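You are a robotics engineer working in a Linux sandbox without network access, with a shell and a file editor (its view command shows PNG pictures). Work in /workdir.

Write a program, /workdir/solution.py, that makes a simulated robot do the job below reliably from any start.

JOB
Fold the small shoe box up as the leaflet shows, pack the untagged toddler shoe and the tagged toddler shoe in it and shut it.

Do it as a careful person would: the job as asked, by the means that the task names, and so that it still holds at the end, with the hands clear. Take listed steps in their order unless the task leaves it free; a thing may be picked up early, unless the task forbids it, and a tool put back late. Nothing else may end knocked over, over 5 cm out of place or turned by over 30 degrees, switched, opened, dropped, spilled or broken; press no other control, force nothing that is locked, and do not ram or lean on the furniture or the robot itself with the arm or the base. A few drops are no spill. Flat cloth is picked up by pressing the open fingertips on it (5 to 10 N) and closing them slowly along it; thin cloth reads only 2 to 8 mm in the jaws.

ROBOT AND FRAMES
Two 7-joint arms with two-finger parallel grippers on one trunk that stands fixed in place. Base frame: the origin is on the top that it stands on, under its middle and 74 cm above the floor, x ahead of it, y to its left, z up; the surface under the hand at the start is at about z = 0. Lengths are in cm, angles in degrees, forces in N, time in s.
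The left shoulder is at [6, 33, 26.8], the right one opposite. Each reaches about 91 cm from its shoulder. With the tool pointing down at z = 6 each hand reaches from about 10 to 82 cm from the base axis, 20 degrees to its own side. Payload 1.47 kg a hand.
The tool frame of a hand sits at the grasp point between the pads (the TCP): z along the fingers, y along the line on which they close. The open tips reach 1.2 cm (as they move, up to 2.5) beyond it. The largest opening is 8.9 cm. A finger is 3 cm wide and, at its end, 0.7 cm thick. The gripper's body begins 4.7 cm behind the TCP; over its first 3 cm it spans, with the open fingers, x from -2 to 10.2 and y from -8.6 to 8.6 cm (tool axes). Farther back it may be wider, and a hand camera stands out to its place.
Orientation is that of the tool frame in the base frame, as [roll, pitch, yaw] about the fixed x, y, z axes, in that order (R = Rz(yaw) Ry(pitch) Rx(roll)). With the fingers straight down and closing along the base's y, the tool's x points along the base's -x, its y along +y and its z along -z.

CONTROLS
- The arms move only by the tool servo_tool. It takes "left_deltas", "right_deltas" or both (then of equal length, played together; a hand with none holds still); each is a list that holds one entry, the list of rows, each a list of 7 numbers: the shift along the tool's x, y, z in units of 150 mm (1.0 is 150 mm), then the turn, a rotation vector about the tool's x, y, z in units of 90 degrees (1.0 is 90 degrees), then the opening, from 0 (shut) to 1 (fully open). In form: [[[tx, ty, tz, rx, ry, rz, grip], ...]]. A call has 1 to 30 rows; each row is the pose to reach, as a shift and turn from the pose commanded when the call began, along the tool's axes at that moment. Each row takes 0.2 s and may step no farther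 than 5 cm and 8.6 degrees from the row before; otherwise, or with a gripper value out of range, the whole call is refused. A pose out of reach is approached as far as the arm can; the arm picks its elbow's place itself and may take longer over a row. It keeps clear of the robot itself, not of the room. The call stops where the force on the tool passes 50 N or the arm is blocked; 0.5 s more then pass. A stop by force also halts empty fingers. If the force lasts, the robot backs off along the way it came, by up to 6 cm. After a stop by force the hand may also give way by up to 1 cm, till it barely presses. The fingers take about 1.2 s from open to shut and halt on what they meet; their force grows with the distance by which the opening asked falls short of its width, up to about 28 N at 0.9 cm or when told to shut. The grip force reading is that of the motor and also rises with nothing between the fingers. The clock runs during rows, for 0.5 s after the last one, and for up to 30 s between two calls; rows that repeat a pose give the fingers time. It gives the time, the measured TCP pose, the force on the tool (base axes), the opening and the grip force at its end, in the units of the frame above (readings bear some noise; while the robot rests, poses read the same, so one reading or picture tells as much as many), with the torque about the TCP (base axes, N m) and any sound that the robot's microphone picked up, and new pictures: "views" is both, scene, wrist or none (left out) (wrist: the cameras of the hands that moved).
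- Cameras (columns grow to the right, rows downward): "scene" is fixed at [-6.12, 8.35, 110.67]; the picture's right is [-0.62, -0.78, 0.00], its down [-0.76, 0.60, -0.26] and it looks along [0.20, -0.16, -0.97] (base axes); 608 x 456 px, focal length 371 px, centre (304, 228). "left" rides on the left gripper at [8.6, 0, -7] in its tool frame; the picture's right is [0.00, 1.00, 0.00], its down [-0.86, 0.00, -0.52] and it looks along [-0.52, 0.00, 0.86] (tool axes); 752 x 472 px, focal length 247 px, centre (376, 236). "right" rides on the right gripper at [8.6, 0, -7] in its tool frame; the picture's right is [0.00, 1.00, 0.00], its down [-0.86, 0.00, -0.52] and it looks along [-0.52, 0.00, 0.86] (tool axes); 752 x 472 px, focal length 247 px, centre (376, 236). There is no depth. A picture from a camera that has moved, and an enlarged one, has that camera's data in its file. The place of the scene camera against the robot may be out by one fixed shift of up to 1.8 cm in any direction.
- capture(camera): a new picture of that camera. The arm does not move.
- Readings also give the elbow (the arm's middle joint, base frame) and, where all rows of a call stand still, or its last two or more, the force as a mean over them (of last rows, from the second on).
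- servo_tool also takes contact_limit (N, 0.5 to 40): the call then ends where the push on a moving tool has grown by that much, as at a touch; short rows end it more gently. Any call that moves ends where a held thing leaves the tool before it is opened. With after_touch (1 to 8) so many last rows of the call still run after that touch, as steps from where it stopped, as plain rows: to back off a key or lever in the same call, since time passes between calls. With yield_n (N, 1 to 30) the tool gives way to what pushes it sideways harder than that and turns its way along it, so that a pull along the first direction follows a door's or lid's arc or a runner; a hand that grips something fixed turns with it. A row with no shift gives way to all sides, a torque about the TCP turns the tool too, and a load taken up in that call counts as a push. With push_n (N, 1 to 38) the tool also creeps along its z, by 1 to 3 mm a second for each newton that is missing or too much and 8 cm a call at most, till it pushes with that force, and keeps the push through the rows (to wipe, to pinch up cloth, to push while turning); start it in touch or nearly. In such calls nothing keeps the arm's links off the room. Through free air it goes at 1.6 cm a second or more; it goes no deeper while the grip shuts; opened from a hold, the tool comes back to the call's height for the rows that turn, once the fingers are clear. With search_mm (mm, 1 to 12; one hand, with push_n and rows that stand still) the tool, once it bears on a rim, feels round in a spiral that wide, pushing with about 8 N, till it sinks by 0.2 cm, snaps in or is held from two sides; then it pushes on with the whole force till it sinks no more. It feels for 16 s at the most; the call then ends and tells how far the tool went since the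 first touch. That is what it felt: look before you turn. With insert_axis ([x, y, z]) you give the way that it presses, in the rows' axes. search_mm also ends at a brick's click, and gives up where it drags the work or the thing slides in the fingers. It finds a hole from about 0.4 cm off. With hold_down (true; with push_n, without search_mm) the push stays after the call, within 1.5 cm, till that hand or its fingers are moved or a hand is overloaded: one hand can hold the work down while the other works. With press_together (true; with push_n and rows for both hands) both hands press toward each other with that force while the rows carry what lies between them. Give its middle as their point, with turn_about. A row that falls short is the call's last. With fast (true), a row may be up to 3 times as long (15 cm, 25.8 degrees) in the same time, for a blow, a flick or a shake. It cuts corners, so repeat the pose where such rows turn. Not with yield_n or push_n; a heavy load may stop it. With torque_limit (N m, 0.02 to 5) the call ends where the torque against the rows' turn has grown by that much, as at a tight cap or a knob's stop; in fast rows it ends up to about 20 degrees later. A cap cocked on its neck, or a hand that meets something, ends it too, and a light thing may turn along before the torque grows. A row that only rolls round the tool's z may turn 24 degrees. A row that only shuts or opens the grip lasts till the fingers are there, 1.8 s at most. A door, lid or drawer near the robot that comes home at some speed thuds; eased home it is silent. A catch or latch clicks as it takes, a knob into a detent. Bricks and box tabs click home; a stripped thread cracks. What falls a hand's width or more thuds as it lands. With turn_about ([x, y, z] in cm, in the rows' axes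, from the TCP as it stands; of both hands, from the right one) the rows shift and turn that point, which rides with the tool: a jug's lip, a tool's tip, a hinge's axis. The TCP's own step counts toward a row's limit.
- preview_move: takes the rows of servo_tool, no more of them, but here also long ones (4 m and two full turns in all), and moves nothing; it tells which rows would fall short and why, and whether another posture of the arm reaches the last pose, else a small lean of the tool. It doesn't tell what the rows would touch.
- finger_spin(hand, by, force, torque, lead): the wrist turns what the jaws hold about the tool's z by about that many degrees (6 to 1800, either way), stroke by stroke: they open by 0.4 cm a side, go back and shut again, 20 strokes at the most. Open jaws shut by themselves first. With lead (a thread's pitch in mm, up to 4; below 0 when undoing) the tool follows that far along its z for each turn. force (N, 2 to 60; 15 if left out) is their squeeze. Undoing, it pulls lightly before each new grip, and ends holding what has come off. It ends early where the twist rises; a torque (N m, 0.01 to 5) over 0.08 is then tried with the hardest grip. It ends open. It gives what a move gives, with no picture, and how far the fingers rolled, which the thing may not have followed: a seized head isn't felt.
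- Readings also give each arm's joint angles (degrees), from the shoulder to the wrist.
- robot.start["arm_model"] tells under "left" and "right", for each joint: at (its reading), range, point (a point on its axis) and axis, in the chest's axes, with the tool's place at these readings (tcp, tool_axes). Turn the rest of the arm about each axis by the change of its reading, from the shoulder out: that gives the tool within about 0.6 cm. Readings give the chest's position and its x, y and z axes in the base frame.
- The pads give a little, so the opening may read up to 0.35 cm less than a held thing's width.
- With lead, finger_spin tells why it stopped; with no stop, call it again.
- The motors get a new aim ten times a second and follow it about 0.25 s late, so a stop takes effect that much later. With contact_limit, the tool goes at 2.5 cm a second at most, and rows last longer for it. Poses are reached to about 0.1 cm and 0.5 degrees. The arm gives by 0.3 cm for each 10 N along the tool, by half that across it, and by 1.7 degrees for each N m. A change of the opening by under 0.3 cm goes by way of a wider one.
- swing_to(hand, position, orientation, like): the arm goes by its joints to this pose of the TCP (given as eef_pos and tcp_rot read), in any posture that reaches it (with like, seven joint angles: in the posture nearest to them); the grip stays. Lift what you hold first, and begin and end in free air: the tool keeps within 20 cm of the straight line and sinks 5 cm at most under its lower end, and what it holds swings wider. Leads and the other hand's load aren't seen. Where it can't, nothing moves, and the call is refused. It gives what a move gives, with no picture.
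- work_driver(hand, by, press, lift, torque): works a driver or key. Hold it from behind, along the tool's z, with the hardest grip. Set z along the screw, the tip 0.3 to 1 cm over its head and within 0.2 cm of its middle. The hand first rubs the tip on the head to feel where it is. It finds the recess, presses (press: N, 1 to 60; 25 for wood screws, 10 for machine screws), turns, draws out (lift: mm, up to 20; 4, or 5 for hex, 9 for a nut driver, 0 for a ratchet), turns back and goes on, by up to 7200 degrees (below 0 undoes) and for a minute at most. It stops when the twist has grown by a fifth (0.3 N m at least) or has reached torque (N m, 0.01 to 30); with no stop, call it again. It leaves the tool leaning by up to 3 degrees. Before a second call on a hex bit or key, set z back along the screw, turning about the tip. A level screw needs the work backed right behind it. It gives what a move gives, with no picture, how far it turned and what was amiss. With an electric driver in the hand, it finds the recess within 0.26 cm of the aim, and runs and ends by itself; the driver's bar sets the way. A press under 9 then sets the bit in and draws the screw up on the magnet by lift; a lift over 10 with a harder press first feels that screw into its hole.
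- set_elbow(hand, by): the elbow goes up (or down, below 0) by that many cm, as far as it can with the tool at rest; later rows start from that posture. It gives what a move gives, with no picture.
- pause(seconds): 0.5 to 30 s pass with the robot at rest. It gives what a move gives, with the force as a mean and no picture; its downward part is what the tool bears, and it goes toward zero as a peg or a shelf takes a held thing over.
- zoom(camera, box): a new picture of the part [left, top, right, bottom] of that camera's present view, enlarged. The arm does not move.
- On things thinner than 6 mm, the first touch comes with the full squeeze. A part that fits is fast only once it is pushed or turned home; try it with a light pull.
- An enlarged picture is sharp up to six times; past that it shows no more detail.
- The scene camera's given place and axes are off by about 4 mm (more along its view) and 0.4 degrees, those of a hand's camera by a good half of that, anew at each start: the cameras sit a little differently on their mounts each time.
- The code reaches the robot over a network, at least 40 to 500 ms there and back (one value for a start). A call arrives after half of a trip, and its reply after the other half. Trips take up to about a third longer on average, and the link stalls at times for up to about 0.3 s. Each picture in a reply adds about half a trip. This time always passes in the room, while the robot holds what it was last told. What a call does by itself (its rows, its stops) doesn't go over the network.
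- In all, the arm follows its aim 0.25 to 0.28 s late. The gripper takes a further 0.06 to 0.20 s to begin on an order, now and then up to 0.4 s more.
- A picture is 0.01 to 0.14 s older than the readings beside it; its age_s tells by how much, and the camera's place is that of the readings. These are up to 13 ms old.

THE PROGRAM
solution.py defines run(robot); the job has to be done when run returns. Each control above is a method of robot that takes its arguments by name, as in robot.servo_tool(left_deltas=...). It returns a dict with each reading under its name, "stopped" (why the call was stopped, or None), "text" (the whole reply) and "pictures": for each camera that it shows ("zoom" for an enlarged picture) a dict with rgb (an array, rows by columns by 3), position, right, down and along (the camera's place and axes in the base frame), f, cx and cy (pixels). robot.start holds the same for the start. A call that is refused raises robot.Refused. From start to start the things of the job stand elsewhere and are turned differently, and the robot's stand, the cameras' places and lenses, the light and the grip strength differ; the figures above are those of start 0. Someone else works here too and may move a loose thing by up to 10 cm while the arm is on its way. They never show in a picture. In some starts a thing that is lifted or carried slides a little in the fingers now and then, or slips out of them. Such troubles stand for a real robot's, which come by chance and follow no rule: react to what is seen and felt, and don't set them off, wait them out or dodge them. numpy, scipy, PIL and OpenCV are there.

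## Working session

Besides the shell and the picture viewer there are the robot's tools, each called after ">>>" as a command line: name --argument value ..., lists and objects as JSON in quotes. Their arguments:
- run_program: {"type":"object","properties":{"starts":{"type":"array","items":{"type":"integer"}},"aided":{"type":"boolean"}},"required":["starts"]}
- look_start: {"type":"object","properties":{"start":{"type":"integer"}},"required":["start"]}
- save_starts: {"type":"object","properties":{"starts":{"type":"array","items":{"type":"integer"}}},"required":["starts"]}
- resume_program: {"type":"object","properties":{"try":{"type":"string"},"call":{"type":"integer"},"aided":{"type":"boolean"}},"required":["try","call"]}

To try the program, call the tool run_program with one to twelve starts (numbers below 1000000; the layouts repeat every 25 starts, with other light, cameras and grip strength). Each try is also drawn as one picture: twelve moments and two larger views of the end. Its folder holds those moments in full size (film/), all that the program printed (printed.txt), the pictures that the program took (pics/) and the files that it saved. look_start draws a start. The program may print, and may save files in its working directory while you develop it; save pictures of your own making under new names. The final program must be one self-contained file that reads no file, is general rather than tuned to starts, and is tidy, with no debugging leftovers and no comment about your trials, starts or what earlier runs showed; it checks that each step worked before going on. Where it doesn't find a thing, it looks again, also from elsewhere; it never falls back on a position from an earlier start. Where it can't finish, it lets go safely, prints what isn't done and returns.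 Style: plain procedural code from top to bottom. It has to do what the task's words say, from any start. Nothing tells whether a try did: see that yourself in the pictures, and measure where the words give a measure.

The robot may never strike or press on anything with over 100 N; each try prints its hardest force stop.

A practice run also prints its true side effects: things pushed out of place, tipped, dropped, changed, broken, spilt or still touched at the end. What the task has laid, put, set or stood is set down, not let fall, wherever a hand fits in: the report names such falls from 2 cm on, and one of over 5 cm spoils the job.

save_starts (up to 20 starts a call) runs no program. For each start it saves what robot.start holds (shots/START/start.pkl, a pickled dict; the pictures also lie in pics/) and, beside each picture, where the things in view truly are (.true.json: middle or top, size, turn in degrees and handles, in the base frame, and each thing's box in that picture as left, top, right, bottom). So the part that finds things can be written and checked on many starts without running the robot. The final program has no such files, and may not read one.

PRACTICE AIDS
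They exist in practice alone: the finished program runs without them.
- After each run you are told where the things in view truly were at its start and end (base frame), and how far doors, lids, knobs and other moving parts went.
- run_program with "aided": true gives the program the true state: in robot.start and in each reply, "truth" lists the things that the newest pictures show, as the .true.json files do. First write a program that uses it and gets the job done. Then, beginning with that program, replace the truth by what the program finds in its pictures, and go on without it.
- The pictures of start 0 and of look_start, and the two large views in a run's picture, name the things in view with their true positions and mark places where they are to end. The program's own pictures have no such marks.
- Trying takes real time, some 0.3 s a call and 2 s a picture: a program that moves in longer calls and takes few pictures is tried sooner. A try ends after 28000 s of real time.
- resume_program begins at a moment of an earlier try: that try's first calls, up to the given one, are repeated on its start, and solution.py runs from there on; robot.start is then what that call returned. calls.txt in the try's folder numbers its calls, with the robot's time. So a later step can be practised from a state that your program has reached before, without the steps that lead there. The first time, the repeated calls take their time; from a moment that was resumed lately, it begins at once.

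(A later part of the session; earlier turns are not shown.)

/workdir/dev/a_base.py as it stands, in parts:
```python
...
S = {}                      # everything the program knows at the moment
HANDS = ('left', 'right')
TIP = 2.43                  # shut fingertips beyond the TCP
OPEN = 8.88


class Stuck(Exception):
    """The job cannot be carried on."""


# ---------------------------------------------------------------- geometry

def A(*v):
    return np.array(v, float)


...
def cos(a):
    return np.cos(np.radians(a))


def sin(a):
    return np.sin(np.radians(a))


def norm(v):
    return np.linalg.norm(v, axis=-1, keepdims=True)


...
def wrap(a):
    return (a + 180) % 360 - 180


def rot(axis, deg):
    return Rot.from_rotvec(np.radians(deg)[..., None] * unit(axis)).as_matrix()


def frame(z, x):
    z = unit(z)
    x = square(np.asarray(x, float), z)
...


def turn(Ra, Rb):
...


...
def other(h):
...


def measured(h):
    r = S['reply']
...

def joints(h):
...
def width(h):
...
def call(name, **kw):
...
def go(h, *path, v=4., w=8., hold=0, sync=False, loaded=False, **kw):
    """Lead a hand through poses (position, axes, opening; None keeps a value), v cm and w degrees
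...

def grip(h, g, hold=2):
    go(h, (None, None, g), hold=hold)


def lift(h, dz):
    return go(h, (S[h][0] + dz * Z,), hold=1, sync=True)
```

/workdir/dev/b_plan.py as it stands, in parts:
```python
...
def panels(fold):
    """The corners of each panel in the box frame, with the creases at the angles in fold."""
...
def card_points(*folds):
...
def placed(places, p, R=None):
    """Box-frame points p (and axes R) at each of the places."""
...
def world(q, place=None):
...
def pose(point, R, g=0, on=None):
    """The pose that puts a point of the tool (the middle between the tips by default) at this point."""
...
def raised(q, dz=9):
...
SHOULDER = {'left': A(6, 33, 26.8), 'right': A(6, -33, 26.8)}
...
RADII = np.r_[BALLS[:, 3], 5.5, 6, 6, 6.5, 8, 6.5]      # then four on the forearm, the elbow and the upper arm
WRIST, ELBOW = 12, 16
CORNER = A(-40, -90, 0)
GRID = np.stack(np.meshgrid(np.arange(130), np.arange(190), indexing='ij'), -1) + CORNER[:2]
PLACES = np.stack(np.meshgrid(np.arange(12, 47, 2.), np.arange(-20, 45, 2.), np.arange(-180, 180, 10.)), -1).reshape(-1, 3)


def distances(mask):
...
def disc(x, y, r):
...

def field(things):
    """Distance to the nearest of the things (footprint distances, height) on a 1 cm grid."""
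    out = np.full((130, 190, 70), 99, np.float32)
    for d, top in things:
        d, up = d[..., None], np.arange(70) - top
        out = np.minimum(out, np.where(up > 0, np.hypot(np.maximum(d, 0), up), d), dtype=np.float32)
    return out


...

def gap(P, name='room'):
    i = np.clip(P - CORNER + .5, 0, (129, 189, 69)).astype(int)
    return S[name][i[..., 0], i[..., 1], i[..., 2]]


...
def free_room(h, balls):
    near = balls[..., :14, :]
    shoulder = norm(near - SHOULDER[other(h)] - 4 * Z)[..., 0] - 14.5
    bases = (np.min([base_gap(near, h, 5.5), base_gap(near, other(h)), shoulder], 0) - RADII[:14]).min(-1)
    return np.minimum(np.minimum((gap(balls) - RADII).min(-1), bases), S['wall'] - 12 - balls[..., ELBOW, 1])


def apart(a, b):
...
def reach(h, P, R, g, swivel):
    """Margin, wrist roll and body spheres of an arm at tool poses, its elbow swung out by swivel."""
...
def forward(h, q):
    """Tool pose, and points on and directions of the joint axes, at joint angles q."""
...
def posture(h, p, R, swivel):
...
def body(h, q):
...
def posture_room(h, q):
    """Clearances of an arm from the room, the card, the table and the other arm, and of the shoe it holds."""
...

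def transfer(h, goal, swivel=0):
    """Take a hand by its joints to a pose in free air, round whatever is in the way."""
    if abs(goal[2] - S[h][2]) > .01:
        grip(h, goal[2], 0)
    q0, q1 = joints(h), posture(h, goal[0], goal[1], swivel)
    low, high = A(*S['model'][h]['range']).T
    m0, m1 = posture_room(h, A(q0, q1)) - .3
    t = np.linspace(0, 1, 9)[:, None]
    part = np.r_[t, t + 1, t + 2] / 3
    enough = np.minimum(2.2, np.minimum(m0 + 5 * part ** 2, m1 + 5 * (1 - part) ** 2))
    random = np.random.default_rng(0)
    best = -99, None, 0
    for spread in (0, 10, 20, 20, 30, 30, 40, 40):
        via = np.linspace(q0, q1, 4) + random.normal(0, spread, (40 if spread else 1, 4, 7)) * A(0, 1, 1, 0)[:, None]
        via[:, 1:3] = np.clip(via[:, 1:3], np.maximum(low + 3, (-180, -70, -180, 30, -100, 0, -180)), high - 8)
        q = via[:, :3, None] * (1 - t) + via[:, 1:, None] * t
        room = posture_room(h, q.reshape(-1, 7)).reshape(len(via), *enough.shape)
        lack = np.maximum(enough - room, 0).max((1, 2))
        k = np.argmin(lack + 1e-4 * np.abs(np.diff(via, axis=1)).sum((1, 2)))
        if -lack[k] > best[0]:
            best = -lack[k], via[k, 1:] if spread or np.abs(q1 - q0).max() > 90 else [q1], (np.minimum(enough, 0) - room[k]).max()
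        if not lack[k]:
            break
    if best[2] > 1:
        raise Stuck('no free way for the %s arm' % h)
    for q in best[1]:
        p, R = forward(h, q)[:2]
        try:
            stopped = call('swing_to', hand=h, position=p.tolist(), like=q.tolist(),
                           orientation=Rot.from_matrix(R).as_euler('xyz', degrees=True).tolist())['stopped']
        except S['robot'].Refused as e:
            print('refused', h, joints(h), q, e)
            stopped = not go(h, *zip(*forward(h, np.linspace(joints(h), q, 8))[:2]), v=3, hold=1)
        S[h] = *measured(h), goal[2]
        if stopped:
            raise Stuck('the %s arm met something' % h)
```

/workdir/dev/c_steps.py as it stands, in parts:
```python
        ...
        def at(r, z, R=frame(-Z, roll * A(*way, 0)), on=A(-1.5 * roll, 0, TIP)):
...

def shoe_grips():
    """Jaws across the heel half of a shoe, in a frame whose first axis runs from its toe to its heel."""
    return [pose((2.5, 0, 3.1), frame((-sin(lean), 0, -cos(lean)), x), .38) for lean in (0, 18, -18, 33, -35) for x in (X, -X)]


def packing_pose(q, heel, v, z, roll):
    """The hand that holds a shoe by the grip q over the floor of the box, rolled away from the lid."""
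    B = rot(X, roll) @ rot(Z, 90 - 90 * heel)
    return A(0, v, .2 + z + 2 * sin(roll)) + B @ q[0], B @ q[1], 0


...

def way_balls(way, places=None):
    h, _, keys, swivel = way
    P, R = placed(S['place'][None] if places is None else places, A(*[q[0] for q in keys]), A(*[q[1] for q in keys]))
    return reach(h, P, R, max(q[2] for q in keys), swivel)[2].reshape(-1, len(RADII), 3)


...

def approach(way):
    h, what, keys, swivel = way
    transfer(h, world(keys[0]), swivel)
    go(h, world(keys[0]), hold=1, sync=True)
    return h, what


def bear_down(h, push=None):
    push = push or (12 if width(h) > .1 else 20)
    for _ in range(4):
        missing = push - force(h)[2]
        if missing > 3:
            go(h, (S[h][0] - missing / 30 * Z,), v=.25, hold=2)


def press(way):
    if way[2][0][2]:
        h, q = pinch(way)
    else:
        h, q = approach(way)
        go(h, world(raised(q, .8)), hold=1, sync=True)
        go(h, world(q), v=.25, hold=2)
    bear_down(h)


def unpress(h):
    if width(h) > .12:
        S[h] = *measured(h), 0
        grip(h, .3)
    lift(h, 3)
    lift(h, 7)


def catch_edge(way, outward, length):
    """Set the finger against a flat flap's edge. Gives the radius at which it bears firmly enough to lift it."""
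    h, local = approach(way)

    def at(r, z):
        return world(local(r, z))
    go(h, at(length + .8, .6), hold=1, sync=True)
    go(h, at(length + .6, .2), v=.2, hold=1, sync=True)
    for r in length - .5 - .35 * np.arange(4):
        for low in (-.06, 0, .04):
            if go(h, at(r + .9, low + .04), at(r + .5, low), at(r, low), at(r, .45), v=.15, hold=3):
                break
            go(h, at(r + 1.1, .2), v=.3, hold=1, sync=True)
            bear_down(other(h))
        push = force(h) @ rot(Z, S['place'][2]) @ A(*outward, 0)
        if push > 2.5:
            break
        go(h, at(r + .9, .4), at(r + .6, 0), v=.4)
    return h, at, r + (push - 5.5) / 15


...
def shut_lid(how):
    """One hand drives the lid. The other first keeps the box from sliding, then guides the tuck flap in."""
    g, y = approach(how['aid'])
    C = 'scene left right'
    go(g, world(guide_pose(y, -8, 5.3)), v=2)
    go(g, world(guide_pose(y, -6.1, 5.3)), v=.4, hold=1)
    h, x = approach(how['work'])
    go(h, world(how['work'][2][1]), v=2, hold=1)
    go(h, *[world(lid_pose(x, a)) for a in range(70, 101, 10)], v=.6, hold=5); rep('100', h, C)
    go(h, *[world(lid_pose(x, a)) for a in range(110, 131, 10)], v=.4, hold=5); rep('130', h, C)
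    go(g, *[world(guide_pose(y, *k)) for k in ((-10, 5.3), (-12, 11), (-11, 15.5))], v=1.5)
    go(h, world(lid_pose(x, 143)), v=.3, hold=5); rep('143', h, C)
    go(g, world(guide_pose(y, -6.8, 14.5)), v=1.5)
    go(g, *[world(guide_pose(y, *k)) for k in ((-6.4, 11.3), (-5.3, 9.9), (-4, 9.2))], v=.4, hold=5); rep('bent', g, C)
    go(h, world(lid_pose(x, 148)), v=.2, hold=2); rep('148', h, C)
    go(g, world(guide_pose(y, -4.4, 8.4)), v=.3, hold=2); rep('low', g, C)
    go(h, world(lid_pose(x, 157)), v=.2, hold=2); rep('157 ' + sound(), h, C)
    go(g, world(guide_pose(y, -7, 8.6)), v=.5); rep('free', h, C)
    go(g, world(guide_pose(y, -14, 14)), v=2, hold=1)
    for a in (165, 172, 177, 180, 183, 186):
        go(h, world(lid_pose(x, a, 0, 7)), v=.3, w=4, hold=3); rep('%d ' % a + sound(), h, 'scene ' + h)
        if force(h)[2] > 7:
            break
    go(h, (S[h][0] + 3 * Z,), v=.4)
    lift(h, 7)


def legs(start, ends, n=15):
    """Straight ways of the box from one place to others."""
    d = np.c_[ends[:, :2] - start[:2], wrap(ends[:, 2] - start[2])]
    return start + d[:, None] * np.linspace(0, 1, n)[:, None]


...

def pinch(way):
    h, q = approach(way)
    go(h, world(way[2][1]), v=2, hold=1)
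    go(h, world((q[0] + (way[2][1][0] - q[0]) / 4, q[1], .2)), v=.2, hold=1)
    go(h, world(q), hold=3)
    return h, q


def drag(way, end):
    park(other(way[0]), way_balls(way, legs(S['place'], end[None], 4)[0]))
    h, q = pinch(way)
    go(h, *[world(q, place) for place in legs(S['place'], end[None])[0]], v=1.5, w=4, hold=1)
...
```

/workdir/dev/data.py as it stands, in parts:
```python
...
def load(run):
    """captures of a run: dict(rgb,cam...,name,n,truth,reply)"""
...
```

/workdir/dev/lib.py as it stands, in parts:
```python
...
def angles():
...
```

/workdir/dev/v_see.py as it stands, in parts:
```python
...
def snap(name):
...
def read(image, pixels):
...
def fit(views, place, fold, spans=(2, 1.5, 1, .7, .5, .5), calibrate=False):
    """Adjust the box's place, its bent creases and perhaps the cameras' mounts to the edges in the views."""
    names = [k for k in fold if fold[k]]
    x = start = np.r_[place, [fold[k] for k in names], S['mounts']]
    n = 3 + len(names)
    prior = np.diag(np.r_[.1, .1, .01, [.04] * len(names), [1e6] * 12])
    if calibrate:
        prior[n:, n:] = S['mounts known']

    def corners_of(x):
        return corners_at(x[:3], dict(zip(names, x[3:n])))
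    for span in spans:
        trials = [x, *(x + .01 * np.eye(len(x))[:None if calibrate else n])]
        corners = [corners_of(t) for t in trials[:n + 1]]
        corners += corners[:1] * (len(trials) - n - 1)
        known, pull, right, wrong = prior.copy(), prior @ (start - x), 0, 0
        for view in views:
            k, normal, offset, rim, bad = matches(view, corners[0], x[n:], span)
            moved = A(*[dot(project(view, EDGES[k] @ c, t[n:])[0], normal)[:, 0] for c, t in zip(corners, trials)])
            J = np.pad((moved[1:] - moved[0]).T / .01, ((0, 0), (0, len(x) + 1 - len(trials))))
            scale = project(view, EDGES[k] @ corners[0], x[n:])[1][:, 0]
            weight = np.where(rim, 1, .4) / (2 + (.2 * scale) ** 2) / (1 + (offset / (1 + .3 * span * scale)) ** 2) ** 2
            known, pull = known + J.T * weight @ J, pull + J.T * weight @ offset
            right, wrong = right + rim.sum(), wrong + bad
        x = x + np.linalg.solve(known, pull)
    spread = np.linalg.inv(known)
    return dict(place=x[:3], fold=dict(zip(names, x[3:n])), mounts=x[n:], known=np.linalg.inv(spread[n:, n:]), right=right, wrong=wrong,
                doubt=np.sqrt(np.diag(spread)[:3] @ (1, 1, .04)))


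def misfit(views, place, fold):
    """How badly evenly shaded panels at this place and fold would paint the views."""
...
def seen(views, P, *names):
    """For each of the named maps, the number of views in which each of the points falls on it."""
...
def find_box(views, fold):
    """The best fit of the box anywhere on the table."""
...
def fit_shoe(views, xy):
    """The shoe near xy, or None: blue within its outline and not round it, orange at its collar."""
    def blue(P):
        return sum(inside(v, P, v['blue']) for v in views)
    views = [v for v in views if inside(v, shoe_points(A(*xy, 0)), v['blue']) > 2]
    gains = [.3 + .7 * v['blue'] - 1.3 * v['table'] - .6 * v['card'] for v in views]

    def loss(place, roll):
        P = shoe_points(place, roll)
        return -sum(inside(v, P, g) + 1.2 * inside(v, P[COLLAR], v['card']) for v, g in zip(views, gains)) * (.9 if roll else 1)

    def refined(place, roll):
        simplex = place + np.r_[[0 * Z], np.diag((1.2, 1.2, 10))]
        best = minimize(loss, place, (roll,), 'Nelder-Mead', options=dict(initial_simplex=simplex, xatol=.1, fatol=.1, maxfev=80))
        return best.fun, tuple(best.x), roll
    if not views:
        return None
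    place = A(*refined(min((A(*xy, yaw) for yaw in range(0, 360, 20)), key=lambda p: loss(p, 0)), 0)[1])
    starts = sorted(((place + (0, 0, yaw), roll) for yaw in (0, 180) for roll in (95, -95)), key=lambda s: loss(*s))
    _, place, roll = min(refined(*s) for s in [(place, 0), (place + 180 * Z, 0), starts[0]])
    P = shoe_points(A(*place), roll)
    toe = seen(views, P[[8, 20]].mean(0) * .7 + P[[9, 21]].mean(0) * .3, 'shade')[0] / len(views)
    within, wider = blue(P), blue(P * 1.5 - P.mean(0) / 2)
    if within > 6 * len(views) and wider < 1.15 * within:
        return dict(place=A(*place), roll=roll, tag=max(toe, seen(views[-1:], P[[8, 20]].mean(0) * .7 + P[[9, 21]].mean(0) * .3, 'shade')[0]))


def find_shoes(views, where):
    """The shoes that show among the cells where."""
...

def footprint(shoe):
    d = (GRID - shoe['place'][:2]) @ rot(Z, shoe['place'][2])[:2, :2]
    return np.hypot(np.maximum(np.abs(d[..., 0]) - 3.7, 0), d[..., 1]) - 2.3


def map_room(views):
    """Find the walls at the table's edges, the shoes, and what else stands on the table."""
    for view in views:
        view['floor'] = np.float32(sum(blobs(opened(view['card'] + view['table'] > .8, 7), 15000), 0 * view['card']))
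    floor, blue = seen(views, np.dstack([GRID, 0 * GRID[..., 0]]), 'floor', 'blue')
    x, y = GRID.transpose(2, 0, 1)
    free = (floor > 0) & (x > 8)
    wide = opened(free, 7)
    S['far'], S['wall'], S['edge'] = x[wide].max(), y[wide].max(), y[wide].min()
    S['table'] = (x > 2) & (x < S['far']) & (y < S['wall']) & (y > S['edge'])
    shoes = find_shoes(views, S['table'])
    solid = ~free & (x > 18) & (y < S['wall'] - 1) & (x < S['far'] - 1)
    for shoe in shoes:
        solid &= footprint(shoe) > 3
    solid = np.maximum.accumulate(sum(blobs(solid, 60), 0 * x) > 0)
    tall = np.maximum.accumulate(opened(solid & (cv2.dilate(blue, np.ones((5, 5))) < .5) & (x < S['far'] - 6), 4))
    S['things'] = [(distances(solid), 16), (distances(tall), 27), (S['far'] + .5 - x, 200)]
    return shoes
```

View /workdir/m.png

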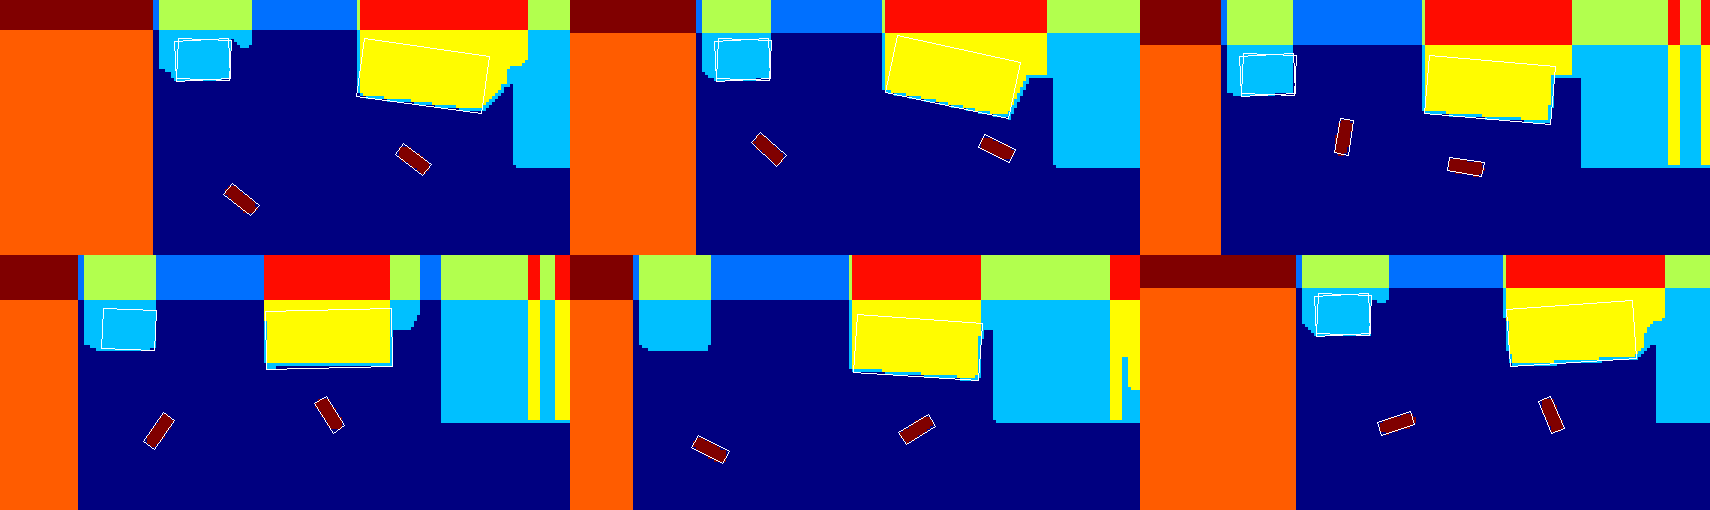

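```bash
cd /workdir
grep -h '  !' runs/05[135]*/printed.txt | cut -c1-200; python3 - <<'E'
import pickle,glob,json,numpy as np
for n in range(13):
    s=pickle.load(open('/workdir/shots/%d/start.pkl'%n,'rb')); T={}
    for f in glob.glob('/workdir/shots/%d/pics/*.true.json'%n):
        d=json.load(open(f)); d=d if isinstance(d,list) else [v for v in d.values() if isinstance(v,list)][0]
        for o in d: T[o['name']]=o
    print(n,s['left_eef_pos'],s['left_tcp_rot'][2],s['right_eef_pos'],s['right_tcp_rot'][2],s['left_elbow'][1],*[(k[:5],T[k]['centre'][:2],T[k]['yaw']) for k in ('small shoe box','box leaflet','packed blue carton','untagged toddler shoe','tagged toddler shoe') if k in T])
E
python3 - <<'E'
import json,glob
L=[json.loads(l) for l in open(glob.glob('/workdir/runs/055_*/log.jsonl')[0])]
import collections
print(collections.Counter((l['r'].get('stopped') or '')[:80] for l in L)); print([l['r']['text'] for l in L if l['name']=='swing_to'][0]); print({l['r'].get('heard') for l in L})
E
```

```text
  ! 424 right  [25.12 14.8  23.13] [-5.1 -5.2  1.9] oached as far as the arm can: row 4 (row 4: the arm would meet the other arm; short by 1.4 cm and 0.0 degrees)
  ! 425 right  [25.11 14.82 23.13] [-4.4 -5.4  1.6] oached as far as the arm can: row 1 (row 1: the arm would meet the other arm; short by 0.7 cm and 0.0 degrees)
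  ! 428 right  [25.11 14.82 23.13] [-5.4 -5.7  2.8] oached as far as the arm can: row 1 (row 1: the arm would meet the other arm; short by 0.7 cm and 0.0 degrees)
  ! 431 right  [25.11 14.82 23.13] [-4.5 -5.1  1.3] oached as far as the arm can: row 1 (row 1: the arm would meet the other arm; short by 0.7 cm and 0.0 degrees)
  ! 434 right  [25.11 14.82 23.13] [-5.  -4.   0.9] oached as far as the arm can: row 1 (row 1: the arm would meet the other arm; short by 0.8 cm and 0.0 degrees)
  ! 437 right  [25.11 14.82 23.13] [-5.  -5.1  1.9] oached as far as the arm can: row 1 (row 1: the arm would meet the other arm; short by 0.9 cm and 0.0 degrees)
  ! 440 right  [25.11 14.82 23.13] [-5.7 -5.3  2. ] oached as far as the arm can: row 1 (row 1: the arm would meet the other arm; short by 1.4 cm and 0.0 degrees)
  ! 459 left  [32.47 12.14 23.04] [ 0.4 -0.1  0.5] oached as far as the arm can: row 4 (row 4: the arm would meet the other arm; short by 1.3 cm and 0.0 degrees)
  ! 460 left  [32.5  12.13 23.04] [ 0.3 -0.5 -0.7] oached as far as the arm can: row 1 (row 1: the arm would meet the other arm; short by 0.3 cm and 0.0 degrees)
  ! 480 left stopped in row 2 (left hand): the force on the tool passed its limit at 52 N (the readings [40.1   9.23 13.58] [ 0.7 -0.1  1.8] 
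  ! 621 left  [34.94 11.17 23.46] [ 0.8 -0.2  0.3] oached as far as the arm can: row 3 (row 3: the arm would meet the other arm; short by 1.0 cm and 0.0 degrees)
  ! 622 left  [34.86 11.12 23.37] [-0.1  0.  -0.5] oached as far as the arm can: row 2 (row 2: the arm would meet the other arm; short by 0.6 cm and 0.0 degrees)
  ! 626 left stopped in row 20 (left hand): the force on the tool passed its limit at 57 N (the reading [38.34  9.35 19.91] [-1.1  0.6  6.1] 
  ! 630 left stopped in row 8 (left hand): the force on the tool passed its limit at 57 N (the readings [39.22  8.82 20.09] [-0.8  1.   4.6] 
  ! 634 left stopped in row 8 (left hand): the force on the tool passed its limit at 58 N (the readings [40.02  8.38 20.07] [0.3 0.7 4.1] 
0 [46.28, -0.88, 26.28] -180.0 [6.83, -73.03, 27.65] -180.0 27.05 ('small', [17.5, -9.6], -92.0) ('packe', [54.7, 31.5], -92.0) ('untag', [7.9, 19.0], 142.0) ('tagge', [21.3, -38.2], 142.0)
1 [34.06, 19.32, 34.2] 180.0 [43.45, -15.94, 25.34] 180.0 44.05 ('small', [24.3, 4.8], 169.0) ('box l', [48.7, -28.1], -102.0) ('packe', [54.7, 41.5], -92.0) ('untag', [24.7, 33.3], 138.0) ('tagge', [25.0, -42.8], -26.0)
2 [6.63, 62.36, 31.29] 180.0 [46.2, 2.65, 24.83] -180.0 19.68 ('small', [11.8, 17.9], -84.0) ('box l', [51.0, -10.7], -90.0) ('untag', [17.0, 42.8], -82.0) ('tagge', [25.3, -12.8], 45.0)
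3 [38.27, 50.1, 30.9] 180.0 [46.1, 3.97, 24.7] 180.0 25.05 ('small', [1.4, 16.4], -82.0) ('box l', [44.4, -17.2], -95.0) ('packe', [49.5, 57.0], -87.0) ('untag', [28.9, 31.4], 81.0) ('tagge', [18.9, -9.1], 171.0)
4 [40.57, 52.73, 29.27] 180.0 [46.2, 2.77, 33.71] -180.0 29.49 ('small', [17.0, 13.8], -93.0) ('box l', [47.1, -22.3], -82.0) ('packe', [54.5, 52.0], -87.0) ('untag', [25.7, 32.3], 121.0) ('tagge', [19.0, -21.1], 3.0)
5 [6.63, 62.37, 34.12] -180.0 [39.0, 3.71, 30.31] 180.0 20.17 ('small', [2.5, 16.7], -93.0) ('box l', [46.5, -10.1], -89.0) ('untag', [15.8, 46.5], -124.0) ('tagge', [21.3, -10.4], -58.0)
6 [6.61, 62.36, 23.27] -180.0 [38.74, 5.69, 28.86] 180.0 20.02 ('small', [4.7, 18.1], -88.0) ('box l', [43.6, -16.5], -94.0) ('untag', [9.7, 52.7], 152.0) ('tagge', [16.3, -16.3], 32.0)
7 [15.27, 60.87, 34.06] -180.0 [46.15, 3.48, 24.73] -180.0 21.31 ('small', [18.7, 16.9], -67.0) ('box l', [52.4, -23.9], -88.0) ('untag', [20.6, 39.8], 66.0) ('tagge', [18.9, -24.9], -107.0)
8 [45.59, -7.97, 25.5] -180.0 [6.83, -73.02, 29.68] -180.0 23.91 ('small', [11.3, -14.2], -88.0) ('box l', [48.3, -44.4], -86.0) ('packe', [54.7, 31.5], -92.0) ('untag', [18.3, 14.1], -162.0) ('tagge', [21.2, -37.6], -67.0)
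9 [39.11, 53.56, 34.09] -180.0 [46.27, -0.83, 24.69] 180.0 28.78 ('small', [12.6, 12.9], -89.0) ('box l', [48.2, -26.3], -99.0) ('packe', [54.5, 52.0], -87.0) ('untag', [26.2, 28.0], 92.0) ('tagge', [28.1, -21.2], -153.0)
10 [38.72, 25.37, 34.21] -180.0 [45.89, -6.01, 23.7] -180.0 46.06 ('small', [17.3, 7.3], -100.0) ('box l', [48.7, -33.7], -96.0) ('packe', [54.5, 42.0], -87.0) ('untag', [35.4, 30.7], 63.0) ('tagge', [19.4, -31.1], 52.0)
11 [6.61, 62.36, 29.08] 180.0 [45.39, 8.91, 26.22] 180.0 19.87 ('small', [12.5, 13.7], -78.0) ('box l', [46.9, -15.8], -85.0) ('untag', [17.1, 48.4], 135.0) ('tagge', [20.4, -16.4], -92.0)
12 [45.93, -5.74, 21.1] -180.0 [6.82, -73.05, 31.4] -180.0 24.37 ('small', [17.4, -12.6], -71.0) ('untag', [17.5, 17.1], -76.0) ('tagge', [21.6, -37.0], 128.0)
Counter({'': 271, 'stopped in row 2 (right hand): the held thing left the tool; the commanded pose ': 3, 'stopped in row 5 (right hand): the held thing left the tool; the commanded pose ': 1, 'stopped in row 4 (right hand): the held thing left the tool; the commanded pose ': 1})
t: 886.5
left_eef_pos: [34.61, 20.26, 11.36]
left_tcp_rot: [179.4, 27.4, 30.2]
left_wrist_force: [-0.5, -0.7, -0.3]
left_wrist_torque: [-0.01, 0.0, 0.0]
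left_width: 2.24
left_gripper_force: 0.1
left_joint angles: [2.0, -4.0, 9.8, 141.6, 21.1, 64.6, 29.1]
left_elbow: [9.25, 32.04, 56.45]
right_eef_pos: [36.81, -18.64, 38.0]
right_tcp_rot: [179.9, 0.0, 25.0]
right_wrist_force: [0.4, 0.4, 0.4]
right_wrist_torque: [-0.02, -0.06, 0.01]
right_width: 0.0
right_gripper_force: 23.2
right_joint angles: [24.4, -25.7, 0.5, 116.6, 0.1, 89.1, -0.1]
right_elbow: [-1.17, -36.17, 55.38]
chest position: [0.01, 0.01, 26.81]
chest axes: [[1.0, 0.0, 0.0], [0.0, 1.0, 0.0], [0.0, 0.0, 1.0]]
stops so far: 1, the hardest at 65 N
{None, 'click, click'}
```

```bash
cd /workdir/dev; grep -n "push_n" e1[89].py e2[0-3].py exe.py lib2.py | cut -c1-330; cat ../runs/023_*/printed.txt | head -30; python3 - <<'E'
import json,glob
for r in ('023','053'):
    L=[json.loads(l) for l in open(glob.glob('/workdir/runs/%s_*/log.jsonl'%r)[0])]
    print(r,[(l['n'],l['r']['stopped'][:100]) for l in L if 'force on' in (l['r'].get('stopped') or '')])
E
```

```text
exe.py:50:    go(h, (None,), hold=7, push_n=n, hold_down=True)
lib2.py:55:            if off or 'push_n' in kw or (sync and i + 30 >= N): S[h] = m
[17.3  7.3  0. ] -99.90635185047681
  ! 5 right  err 1.16 0.1 [32.    4.76  2.31] [-0.41 -0.75  3.14] 
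g 0.65 n 6 sp 0.5 z -0.12 [-0.41 -0.75  3.14] [-2.  -2.2  6.5] 5.86 5.8 asked (5, 0) 10 got [4.2 0. ] 6.4
  ! 12 right  err 1.07 0.1 [36.57  6.48  2.34] [-0.63 -0.93  3.1 ] 
g 0.65 n 6 sp 1.5 z -0.09 [-0.63 -0.93  3.1 ] [2.2 0.4 6.1] 5.8 5.8 asked (-4, 0) -10 got [-2.9  0.1] -5.9
g 0.65 n 3 sp 0.5 z -0.09 [0.01 0.04 0.19] [-0.9 -1.3  3.7] 5.77 5.77 asked (4, 0) 10 got [2.2 0. ] 4.6
  ! 26 right  err 1.06 0.3 [35.83  6.13  2.33] [-1.67 -1.94  7.15] 
  ! 27 right stopped in row 4 (right hand): the held thing left the tool; the commanded pose is now the err 4.65 8.2 [35.32  5.91  2.37] [-0.3  0.7  1.4] 
g 0.65 n 10 sp 0.5 z -0.10 [-1.67 -1.94  7.15] [-0.3  0.7  1.4] 5.82 5.77 asked (-4, 0) -10 got [-0.6  0.2] -1.6
g 0 n 6 sp 0.5 z 0.19 [-0.86 -1.29  4.33] [-2.3 -1.4  6.9] 0.0 0.0 asked (4, 0) 10 got [3.  0.7] 5.4
  ! 42 right  err 1.00 0.1 [32.27  8.16  2.34] [-0.84 -0.9   3.48] 
g 0.65 n 6 sp 0.25 z -0.09 [-0.84 -0.9   3.48] [-2.9 -1.1  7.2] 5.81 5.81 asked (4, 0) 0 got [3.6 0.1] -0.3
023 []
053 [(626, 'stopped in row 20 (left hand): the force on the tool passed its limit at 57 N (the readings are from'), (630, 'stopped in row 8 (left hand): the force on the tool passed its limit at 57 N (the readings are from '), (634, 'stopped in row 8 (left hand): the force on the tool passed its limit at 58 N (the readings are from ')]
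```

```bash
cd /workdir/dev; grep -n -B6 -A3 "asked" e*.py | cut -c1-260 | head -40; grep -l "asked" e*.py; grep -n -A22 "^def drag2\|^def drag(" lib2.py exe.py lib.py | cut -c1-220 | head -60; python3 - <<'E'
import json,glob
for r in ('055',):
    L=[json.loads(l) for l in open(glob.glob('/workdir/runs/%s_*/log.jsonl'%r)[0])]
    print([(l['n'],l['name']) for l in L if 'stops so far' in l['r']['text']][:2])
E
```

```text
e14.py-5-        travel('right',*at((u,v,.9),R,g),z=8)
e14.py-6-        go('right',(None,),hold=7,push_n=n); z=here('right')[2]; f=force('right'); w0=S['r']['right_width']; path=[]
e14.py-7-        for t in np.linspace(0,1,5)[1:]:
e14.py-8-            setbox(c0+A(*d,0)*t,y0+dy*t); path.append(at((u,v,z),R,g))
e14.py-9-        r=go('right',*path,v=sp,w=sp*3,push_n=n); f2=force('right'); w1=S['r']['right_width']
e14.py-10-        lift('right',6); S['truth']={}; truebox('scene right')
e14.py:11:        print('g',g,'n',n,'sp',sp,'z %.2f'%z,f,f2,w0,w1,'asked',d,dy,'got',(S['c']-c0)[:2],'%.1f'%(S['yaw']-y0))
e14.py-12-    drag(0,15,.65,6,(5,0),10,.5)
e14.py-13-    drag(0,15,.65,6,(-4,0),-10,1.5)
e14.py-14-    drag(0,15,.65,3,(4,0),10,.5)
e14.py
lib.py:159:def drag2(pl, pr, c1, yaw1, n=9):
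lib.py-160-    yaw0 = np.degrees(np.arctan2(S['B'][1, 0], S['B'][0, 0])); dy = (yaw1 - yaw0 + 180) % 360 - 180
lib.py-161-    c0 = S['c']; c1 = np.array([c1[0], c1[1], 0.]); P = {'left': pl, 'right': pr}
lib.py-162-    at = lambda h, t, z: c0 + (c1 - c0) * t + rot([0, 0, 1], yaw0 + dy * t) @ [*P[h], 0] + [0, 0, z]
lib.py-163-    move(**{h: [(at(h, 0, 8), None, 0), (at(h, 0, 3.3), None, 0)] for h in P}, hold=1)
lib.py-164-    move(**{h: [(at(h, 0, 2.6),)] for h in P}, v=.2)
lib.py-165-    move(**{h: [(None,)] for h in P}, hold=4, push_n=n)
lib.py-166-    z = {h: S[h][0][2] for h in P}; R = {h: S[h][1] for h in P}
lib.py-167-    move(**{h: [(at(h, t, z[h]), rot([0, 0, 1], dy * t) @ R[h]) for t in np.linspace(0, 1, 6)[1:]] for h in P}, v=.5, push_n=n)
lib.py-168-    move(**{h: [(S[h][0] + [0, 0, 12],)] for h in P}, hold=2, quiet=True)
lib.py-169-    for h in P: S[h] = meas(h)
[(4, 'swing_to'), (5, 'servo_tool')]
```

```bash
cd /workdir; grep -n -i "stop" runs/055_*/calls.txt | head; ls runs/055_*; python3 - <<'E'
import json,glob
for r in ('053','054','055'):
    L=[json.loads(l) for l in open(glob.glob('/workdir/runs/%s_*/log.jsonl'%r)[0])]
    last=None
    for l in L:
        t=[x for x in l['r']['text'].split('\n') if 'stops so far' in x]
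        if t and t!=last: print(r,l['n'],l['name'],t,l['r']['stopped']); last=t
E
```

```text
calls.txt
film
film.png
log.jsonl
pics
printed.txt
solution.py
053 626 servo_tool ['stops so far: 1, the hardest at 57 N'] stopped in row 20 (left hand): the force on the tool passed its limit at 57 N (the readings are from after the stop); the commanded pose is now the measured one
053 630 servo_tool ['stops so far: 2, the hardest at 57 N'] stopped in row 8 (left hand): the force on the tool passed its limit at 57 N (the readings are from after the stop); the commanded pose is now the measured one
053 634 servo_tool ['stops so far: 3, the hardest at 58 N'] stopped in row 8 (left hand): the force on the tool passed its limit at 58 N (the readings are from after the stop); the commanded pose is now the measured one
055 4 swing_to ['stops so far: 1, the hardest at 65 N'] None
```

```bash
mkdir -p /workdir/src; cd /workdir/src; python3 - <<'E'
a=open('../dev/a_base.py').read(); b=open('../dev/b_plan.py').read(); v=open('../dev/v_see.py').read(); c=open('../dev/c_steps.py').read()
def cut(s,x,y,new): i=s.index(x); j=s.index(y,i) if y else len(s); return s[:i]+new+s[j:]
# ---- base
a='''"""Fold a shoe box from its flat blank, pack two toddler shoes in it and shut it.

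The hand cameras map the table and follow the box by fitting a model of its panels. For each step the
program judges where the two arms have room, drags the box there if need be, makes the fold and looks
at the result.
"""
'''+a
a=a.replace('''    """The job cannot be carried on."""
''','''    """The job cannot be carried on."""


class Again(Exception):
    """A step went wrong: the hands let go, and it is tried anew."""
''')
a=cut(a,'def go(','def grip(','''def go(h, *path, v=4., w=8., hold=0, sync=False, feel=False, **kw):
    """Lead a hand through poses (position, axes, opening; None keeps a value), v cm and w degrees a row.
    If it is held up, that gives False where it was to feel its way, and else ends the step."""
    rows, a = [], S[h]
    for goal in path:
        b = [old if new is None else new for old, new in zip(a, (*goal, None, None))]
        d = turn(a[1], b[1])
        n = int(max(np.linalg.norm(b[0] - a[0]) / v, np.degrees(np.linalg.norm(d)) / w)) + 1
        rows += [(a[0] + (b[0] - a[0]) * t, a[1] @ Rot.from_rotvec(d * t).as_matrix(), a[2] + (b[2] - a[2]) * t)
                 for t in np.arange(1, n + 1) / n]
        a = b
    rows += rows[-1:] * hold
    while rows:
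        p0, R0, _ = S[h]
        deltas = [[*(R0.T @ (p - p0) / 15).tolist(), *(turn(R0, R) / (np.pi / 2)).tolist(), float(np.clip(g, 0, 1))]
                  for p, R, g in rows[:30]]
        try:
            r = call('servo_tool', views='none', **{h + '_deltas': [deltas]}, **kw)
        except S['robot'].Refused as refusal:
            raise Again(str(refusal))
        why = r['stopped'] or ''
        if 'held thing left' in why and S['load'] != h:
            rows = rows[max(int(re.search(r'row (\\d+)', why)[1]) - 2, 0):]
            S[h] = *measured(h), rows[0][2]
            continue
        S[h], rows = rows[:30][-1], rows[30:]
        if 'as far as the arm can' in r['text'] and norm(measured(h)[0] - S[h][0]) > 1.5:
            why = why or 'out of reach'
        if why or 'push_n' in kw or (sync and not rows):
            S[h] = *measured(h), S[h][2]
        if why and not feel:
            raise Again('the %s hand was held up: %s' % (h, why))
        if why:
            return False
    return True


''')
a=a.replace("    return go(h, (S[h][0] + dz * Z,), hold=1, sync=True)","    go(h, (S[h][0] + dz * Z,), hold=1, sync=True)")
open('1_base.py','w').write(a)
# ---- plan
b=b.replace("PLACES = np.stack(np.meshgrid(np.arange(12, 47, 2.), np.arange(-20, 45, 2.), np.arange(-180, 180, 10.)), -1).reshape(-1, 3)\n","")
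b=cut(b,'def field(','def gap(','''def field(things, out=np.float32(99)):
    """Distance to the nearest of the things (footprint distances, height) on a 1 cm grid."""
    for d, top in things:
        d, up = np.float32(d[..., None]), np.arange(70, dtype=np.float32) - np.float32(top)
        out = np.minimum(out, np.where(up > 0, np.hypot(np.maximum(d, 0), up), d))
    return out


def footprint(shoe):
    d = (GRID - shoe['place'][:2]) @ rot(Z, shoe['place'][2])[:2, :2]
    return np.hypot(np.maximum(np.abs(d[..., 0]) - 3.7, 0), d[..., 1]) - 2.3


def set_room(wanted=None):
    """What the arms and the card have to keep off. On the way to a wanted shoe, the box counts too."""
    things = [(footprint(shoe), 5.5) for shoe in S['shoes'] if shoe is not wanted and not in_box(shoe)]
    if wanted and S['fold'].get('front') and not in_box(wanted):
        for corners in panels(S['fold']).values():
            mask = np.zeros(GRID.shape[:2], np.uint8)
            cv2.fillPoly(mask, [np.int32(placed(S['place'][None], corners)[0] - CORNER + .5)[:, 1::-1]], 1)
            things += [(distances(mask > 0), corners[:, 2].max())] * bool(corners[:, 2].max() > 1)
    S['loose'] = field(things + [(S['wall'] - GRID[..., 1], 200)], S['fixed'])
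    S['room'] = field([(disc(0, 0, 3), 200), (disc(0, 0, 5.5), 10), (disc(6, 0, 4), 9)], S['loose'])


def from_box(shoe):
    """A shoe's place in the box frame."""
    d = shoe['place'] - S['place']
    return A(*d[:2] @ rot(Z, S['place'][2])[:2, :2], wrap(d[2]))


def in_box(shoe):
    return S['fold'].get(('outer', -1), 0) > 70 and (np.abs(from_box(shoe)[:2]) < (5, 5)).all()


''')
b=b.replace("S['wall'] - 12 - balls[..., ELBOW, 1])","(S['wall'] - 12.5 - balls[..., ELBOW, 1]) * 2)")
b=cut(b,'def transfer(',None,'''def transfer(h, goal, swivel=0):
    """Take a hand by its joints to a pose in free air, round whatever is in the way, keeping a load low."""
    if abs(goal[2] - S[h][2]) > .01:
        grip(h, goal[2], 0)
    q0, q1 = joints(h), posture(h, goal[0], goal[1], swivel)
    low, high = A(*S['model'][h]['range']).T
    m0, m1 = posture_room(h, A(q0, q1)) - .3
    t = np.linspace(0, 1, 9)[:, None]
    part = np.r_[t, t + 1, t + 2] / 3
    enough = np.minimum(2.2, np.minimum(m0 + 5 * part ** 2, m1 + 5 * (1 - part) ** 2))
    best = np.inf, None, 0
    for spread in (0, 10, 10, 20, 20, 30, 30, 40, 40):
        via = np.linspace(q0, q1, 4) + RANDOM.normal(0, spread, (40 if spread else 1, 4, 7)) * A(0, 1, 1, 0)[:, None]
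        via[:, 1:3] = np.clip(via[:, 1:3], np.maximum(low + 3, (-180, -70, -180, 30, -100, 0, -180)), high - 8)
        q = (via[:, :3, None] * (1 - t) + via[:, 1:, None] * t).reshape(len(via), -1, 7)
        room = posture_room(h, q.reshape(-1, 7)).reshape(len(via), *enough.shape)
        lack = np.maximum(enough - room, 0).max((1, 2))
        cost = lack + 1e-4 * np.abs(np.diff(via, axis=1)).sum((1, 2)) + (forward(h, q)[0][..., 2].max(1) / 50 if S['load'] == h else 0)
        k = np.argmin(cost)
        if cost[k] < best[0]:
            best = cost[k], via[k, 1:] if spread or np.abs(q1 - q0).max() > 90 else [q1], (np.minimum(enough, 0) - room[k]).max()
        if not lack[k] and (S['load'] != h or not spread):
            break
    if best[2] > 1 or m1[0] < -2.5:
        raise Again('no free way for the %s arm' % h)
    for q in best[1]:
        p, R = forward(h, q)[:2]
        try:
            stopped = call('swing_to', hand=h, position=p.tolist(), like=q.tolist(),
                           orientation=Rot.from_matrix(R).as_euler('xyz', degrees=True).tolist())['stopped']
        except S['robot'].Refused:
            stopped = not go(h, *zip(*forward(h, np.linspace(joints(h), q, 8))[:2]), v=3, hold=1, feel=True)
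        S[h] = *measured(h), goal[2]
        if stopped or (S['load'] == h and width(h) < 1.5):
            raise Again('the %s arm met something or lost its load' % h)


def way_balls(way, places=None):
    h, _, keys, swivel = way
    P, R = placed(S['place'][None] if places is None else places, A(*[q[0] for q in keys]), A(*[q[1] for q in keys]))
    return reach(h, P, R, max(q[2] for q in keys), swivel)[2].reshape(-1, len(RADII), 3)


def park(h, balls):
    """Take an idle arm out of the way of the other one, whose body will pass through these spheres."""
    now = body(h, joints(h))
    if apart(now, balls).min() > 6:
        return
    spots = [(SHOULDER[h] * (1, 1, 0) + r * out + z * Z, frame(-Z, out)) for z in (38, 50) for r in (24, 34)
             for a in range(-100, 101, 25) for out in [A(cos(a), sin(a), 0)]]
    m, _, there = reach(h, A(*[q[0] for q in spots]), A(*[q[1] for q in spots]), 1, 0)
    score = np.minimum(np.minimum(m, 3), apart(there[:, None], balls).min(1) / 3) + np.minimum(m, 0) * 5 - norm(there - now).mean((1, 2)) / 100
    transfer(h, (*spots[np.argmax(score)], S[h][2]))
''')
open('2_plan.py','w').write(b)
a=open('1_base.py').read().replace("OPEN = 8.88\n","OPEN = 8.88\nRANDOM = np.random.default_rng(1)\n"); open('1_base.py','w').write(a)
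# ---- see
v=cut(v,'def footprint(','def map_room(','')
v=v.replace("""    S['things'] = [(distances(solid), 16), (distances(tall), 27), (S['far'] + .5 - x, 200)]
    return shoes
""","""    S['fixed'] = field([(distances(solid), 16), (distances(tall), 27), (far - 1 - x, 200)])
    S['shoes'] = sorted(shoes, key=lambda shoe: shoe['tag'])
    set_room()
""").replace("S['far'], S['wall'], S['edge'] = x[wide].max(), y[wide].max(), y[wide].min()","far, S['wall'] = x[wide].max(), y[wide].max() + 1").replace("S['far']","far").replace("S['edge']","y[wide].min()")
v=v.replace("""    toe = seen(views, P[[8, 20]].mean(0) * .7 + P[[9, 21]].mean(0) * .3, 'shade')[0] / len(views)
""","""    toe = P[[8, 20]].mean(0) * .7 + P[[9, 21]].mean(0) * .3
""").replace("tag=max(toe, seen(views[-1:], P[[8, 20]].mean(0) * .7 + P[[9, 21]].mean(0) * .3, 'shade')[0]))","tag=np.median([seen([v], toe, 'shade') for v in views]))")
v=v.replace("prior = np.diag(np.r_[.1, .1, .01,","prior = np.diag(np.r_[.5, .5, .05,")
v+='''

# ---------------------------------------------------------------- looking

def view_of(xy, height, earlier):
    """A picture from above a spot, taken from where the earlier ones were not."""
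    aside = np.r_[np.zeros((24, 2)), RANDOM.normal(0, 9, (200, 2))]
    P = np.c_[xy + aside, height + RANDOM.uniform(0, 1, len(aside)) * norm(aside)[:, 0]]
    R = rot(Z, np.arange(len(P)) * 15.) @ frame(-Z, X)
    best = -np.inf, None, None, None
    for h in HANDS:
        m, roll, balls = reach(h, P, R, 1, 0)
        score = 3 * np.minimum(m, 2.5) - norm(aside)[:, 0] / 4 - norm(balls - body(h, joints(h))).mean((1, 2)) / 20 - 9 * (np.abs(roll) > 2.8)
        for view in earlier:
            score -= np.maximum(4 - norm(P + R @ (8.6, 0, -7) - view['eye'])[:, 0] / 4, 0)
        k = np.argmax(score)
        if score[k] > best[0]:
            best = score[k], h, (P[k], R[k], 1), balls[k]
    _, h, goal, balls = best
    sight = balls.copy()
    sight[:WRIST, 2] -= height - 10
    park(other(h), A(balls, sight))
    transfer(h, goal)
    return snap(h)


def trusted(f):
    return f and f['wrong'] < .3 * f['right'] and f['doubt'] < .35


def look(expected=None, views=None):
    """Find the box's place and creases. The creases that are expected to have moved are sought at all angles."""
    views = views or [snap(h) for h in HANDS]
    before = {**dict.fromkeys(expected or (), 0), **S['fold']}
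    after = {**before, **(expected or {})}
    for attempt in range(5):
        found = []
        for fold in (after, before)[:1 + bool(expected)]:
            f = fit(views, S['place'], fold)
            f = f if trusted(f) or not attempt else find_box(views, fold) or f
            found.append((misfit(views, f['place'], {**fold, **f['fold']}), f['place'], {**fold, **f['fold']}))
        _, place, fold = min(found, key=lambda f: f[0])
        for name in expected or ():
            fold[name] = min([fold[name], *np.arange(-30 * (name == 'lid'), 136, 7.5)],
                             key=lambda a: misfit(views, place, {**fold, name: a}) + 3 * abs(a - fold[name]))
        unsure = expected and attempt < 2 and abs(misfit(views, place, before) - misfit(views, place, after)) < 150
        f = fit(views, place, fold, calibrate=not fold.get('back'))
        if trusted(f) and not unsure:
            S.update(place=f['place'], fold={**fold, **f['fold']})
            if not fold.get('back'):
                S.update({'mounts': f['mounts'], 'mounts known': f['known']})
            return
        middle = placed(S['place'][None], card_points(after).mean(0)[None])[0, 0, :2]
        views = views[-1:] + [view_of(middle if attempt < 3 else A(28, 8), 32 + 3 * attempt, views)]
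    raise Stuck('the box cannot be made out')


def look_at_shoe(shoe, views):
    """Find a shoe in these views, or else from above where it was, or else anywhere on the table."""
    others = [s for s in S['shoes'] if s is not shoe]
    for xy, height, radius in [(None, 0, 14), (shoe['place'][:2], 24, 25), (shoe['place'][:2], 38, 200)] + [(A(25, y), 40, 200) for y in (10, -30, 40)]:
        views = views if xy is None else [view_of(xy, height, views)]
        for found in find_shoes(views, S['table'] & (disc(*shoe['place'][:2], radius) < 0)) if views else ():
            if all(norm(found['place'][:2] - s['place'][:2]) > 3 for s in others):
                shoe.update(place=found['place'], roll=found['roll'])
                return set_room()
    raise Stuck('a shoe cannot be found')


def survey():
    """Look over the table from high up, until the blank and both shoes are found."""
    S['wall'] = max(49, S['left'][0][1] + 8)
    S['fixed'] = field([(32 - GRID[..., 0], 27), (58 - GRID[..., 0], 200)])
    set_room()
    for h in HANDS:
        lift(h, max(38 - S[h][0][2], 0))
    views = []
    for k, (h, x, y, way) in enumerate((('left', 32, 30, X), ('right', 26, -10, -X), ('right', 33, -14, X), ('right', 30, -40, X), ('left', 33, 12, X),
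                                        ('right', 30, 5, -X), ('left', 30, 40, -Y), ('right', 24, -35, Y), ('left', 40, 5, Y))):
        goal = A(x, y, 40), frame(-Z, way), 1
        m, _, balls = reach(h, *goal, 0)
        if m > 0:
            park(other(h), balls[None])
            transfer(h, goal)
            views.append(snap(h))
        if k > 3:
            map_room(views)
            box = find_box(views, {})
            if trusted(box) and len(S['shoes']) == 2:
                S['place'] = box['place']
                return look(views=views)
    raise Stuck('the blank or a shoe cannot be found')
'''
open('3_see.py','w').write(v)
# ---- steps
c=cut(c,'def shoe_grips(','def packing_pose(','''def shoe_grips(leans=(0,), g=.8):
    """Jaws across the heel half of a shoe, in a frame whose first axis runs from its toe to its heel."""
    return [(pose((2.5, 0, .7), R), [raised(q, 12), q]) for lean in leans for x in (X, -X)
            for R in [frame((-sin(lean), 0, -cos(lean)), x)] for q in [(*pose((2.5, 0, .7), R)[:2], g)]]


''')
c=cut(c,'def way_balls(','def bear_down(','''def approach(way):
    """Bring a hand over its work, and see from there whether the box is still in its place."""
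    h, what, keys, swivel = way
    for _ in range(2):
        transfer(h, world(keys[0]), swivel)
        go(h, world(keys[0]), hold=1, sync=True)
        place, views = S['place'], [snap(h)]
        f = fit(views, place, S['fold'])
        if trusted(f) and norm((f['place'] - place) * (1, 1, .2)) < 1.5:
            S['place'] = f['place']
        elif f['wrong'] > max(25, .6 * f['right']) and S[other(h)][0][2] > 9:
            look(views=views + [snap(other(h))])
            if norm((S['place'] - place) * (1, 1, .2)) > 1.5:
                raise Again('the box has been moved')
            if norm(S[h][0] - world(keys[0])[0]) > 3:
                park(other(h), way_balls(way))
                continue
        break
    return h, what


def let_go():
    """Open the jaws a little where they hold card, and draw the hands back from the table."""
    S['load'] = None
    for h in HANDS:
        S[h] = *measured(h), S[h][2]
        if S[h][0][2] < 15:
            if width(h) > .12 and S[h][2] < .05:
                go(h, (None, None, (width(h) + 2) / OPEN), hold=2, feel=True)
            go(h, (S[h][0] - 9 * S[h][1][:, 2],), v=1.5, hold=1, sync=True, feel=True)


''')
c=c.replace("at(r, .45), v=.15, hold=3):","at(r, .45), v=.15, hold=3, feel=True):")
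import re
c=re.sub(r"; rep\(.*\)\n","\n",c); c=re.sub(r"\n    rep\(.*\)\n","\n",c); c=c.replace("    C = 'scene left right'\n","").replace("(-4, 9.2)","(-4.2, 9.2)")
c=cut(c,'def legs(',None,'')
c=c.replace("def press(way):",'''def pinch(way):
    h, q = approach(way)
    go(h, world(way[2][1]), v=2, hold=1)
    go(h, world((q[0] + (way[2][1][0] - q[0]) / 4, q[1], .2)), v=.2, hold=1)
    go(h, world(q), hold=3)
    if not .08 < width(h) < 1.3:
        raise Again('the jaws missed the card')
    return h, q


def press(way):''')
open('4_steps.py','w').write(c.rstrip()+'\n')
E
python3 - <<'E'
import json,glob
L=[json.loads(l) for l in open(glob.glob('/workdir/runs/053_*/log.jsonl')[0])]
w=[]
for l in L:
    for h in ('left','right'):
        d=l['kw'].get(h+'_deltas')
        if d and d[0][-1][6]==0 and d[0][0][6]<.11 and len(d[0])<7 and l['r'][h+'_eef_pos'][2]<7 and l['r'][h+'_width']>.02: w.append((l['n'],l['r'][h+'_width']))
print(w)
E
grep -n "def raise_back" -A12 /workdir/src/4_steps.py
```

```text
[(43, 0.21), (56, 0.18), (77, 0.17), (90, 0.19), (108, 0.2), (130, 0.22), (223, 0.17), (268, 0.19), (269, 0.19), (294, 0.19), (309, 0.22), (310, 0.22), (311, 0.22), (338, 0.21), (346, 0.22), (364, 0.19), (379, 0.18), (427, 0.23), (442, 0.19), (443, 0.19), (451, 0.19), (470, 0.16), (478, 0.2), (496, 0.64), (497, 0.64), (530, 3.01), (539, 3.01), (540, 3.01), (561, 3.09), (571, 3.09)]
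294:def raise_back(how, s):
295-    b, q = pinch(how['work'])
296-    h, R = approach(how['aid'])
297-    go(h, world(prop_pose(s, 0, R, 1.5)), v=1.5, hold=1)
298-    go(h, world((prop_pose(s, 0, R)[0] + 1.2 * Y, R, 0)), world(prop_pose(s, 0, R)), v=.4, hold=1)
299-    for part in ((10, 20, 30), (40, 50, 60), (70, 80, 90)):
300-        go(h, *[world(prop_pose(s, a, R)) for a in part], v=.4, hold=1)
301-    go(h, world((prop_pose(s, 90, R)[0] - 1.1 * Y, R, 0)), v=.3, hold=2)
302-    bear_down(h, 14)
303-    grip(b, .35)
304-    lift(b, 7)
305-
306-
```

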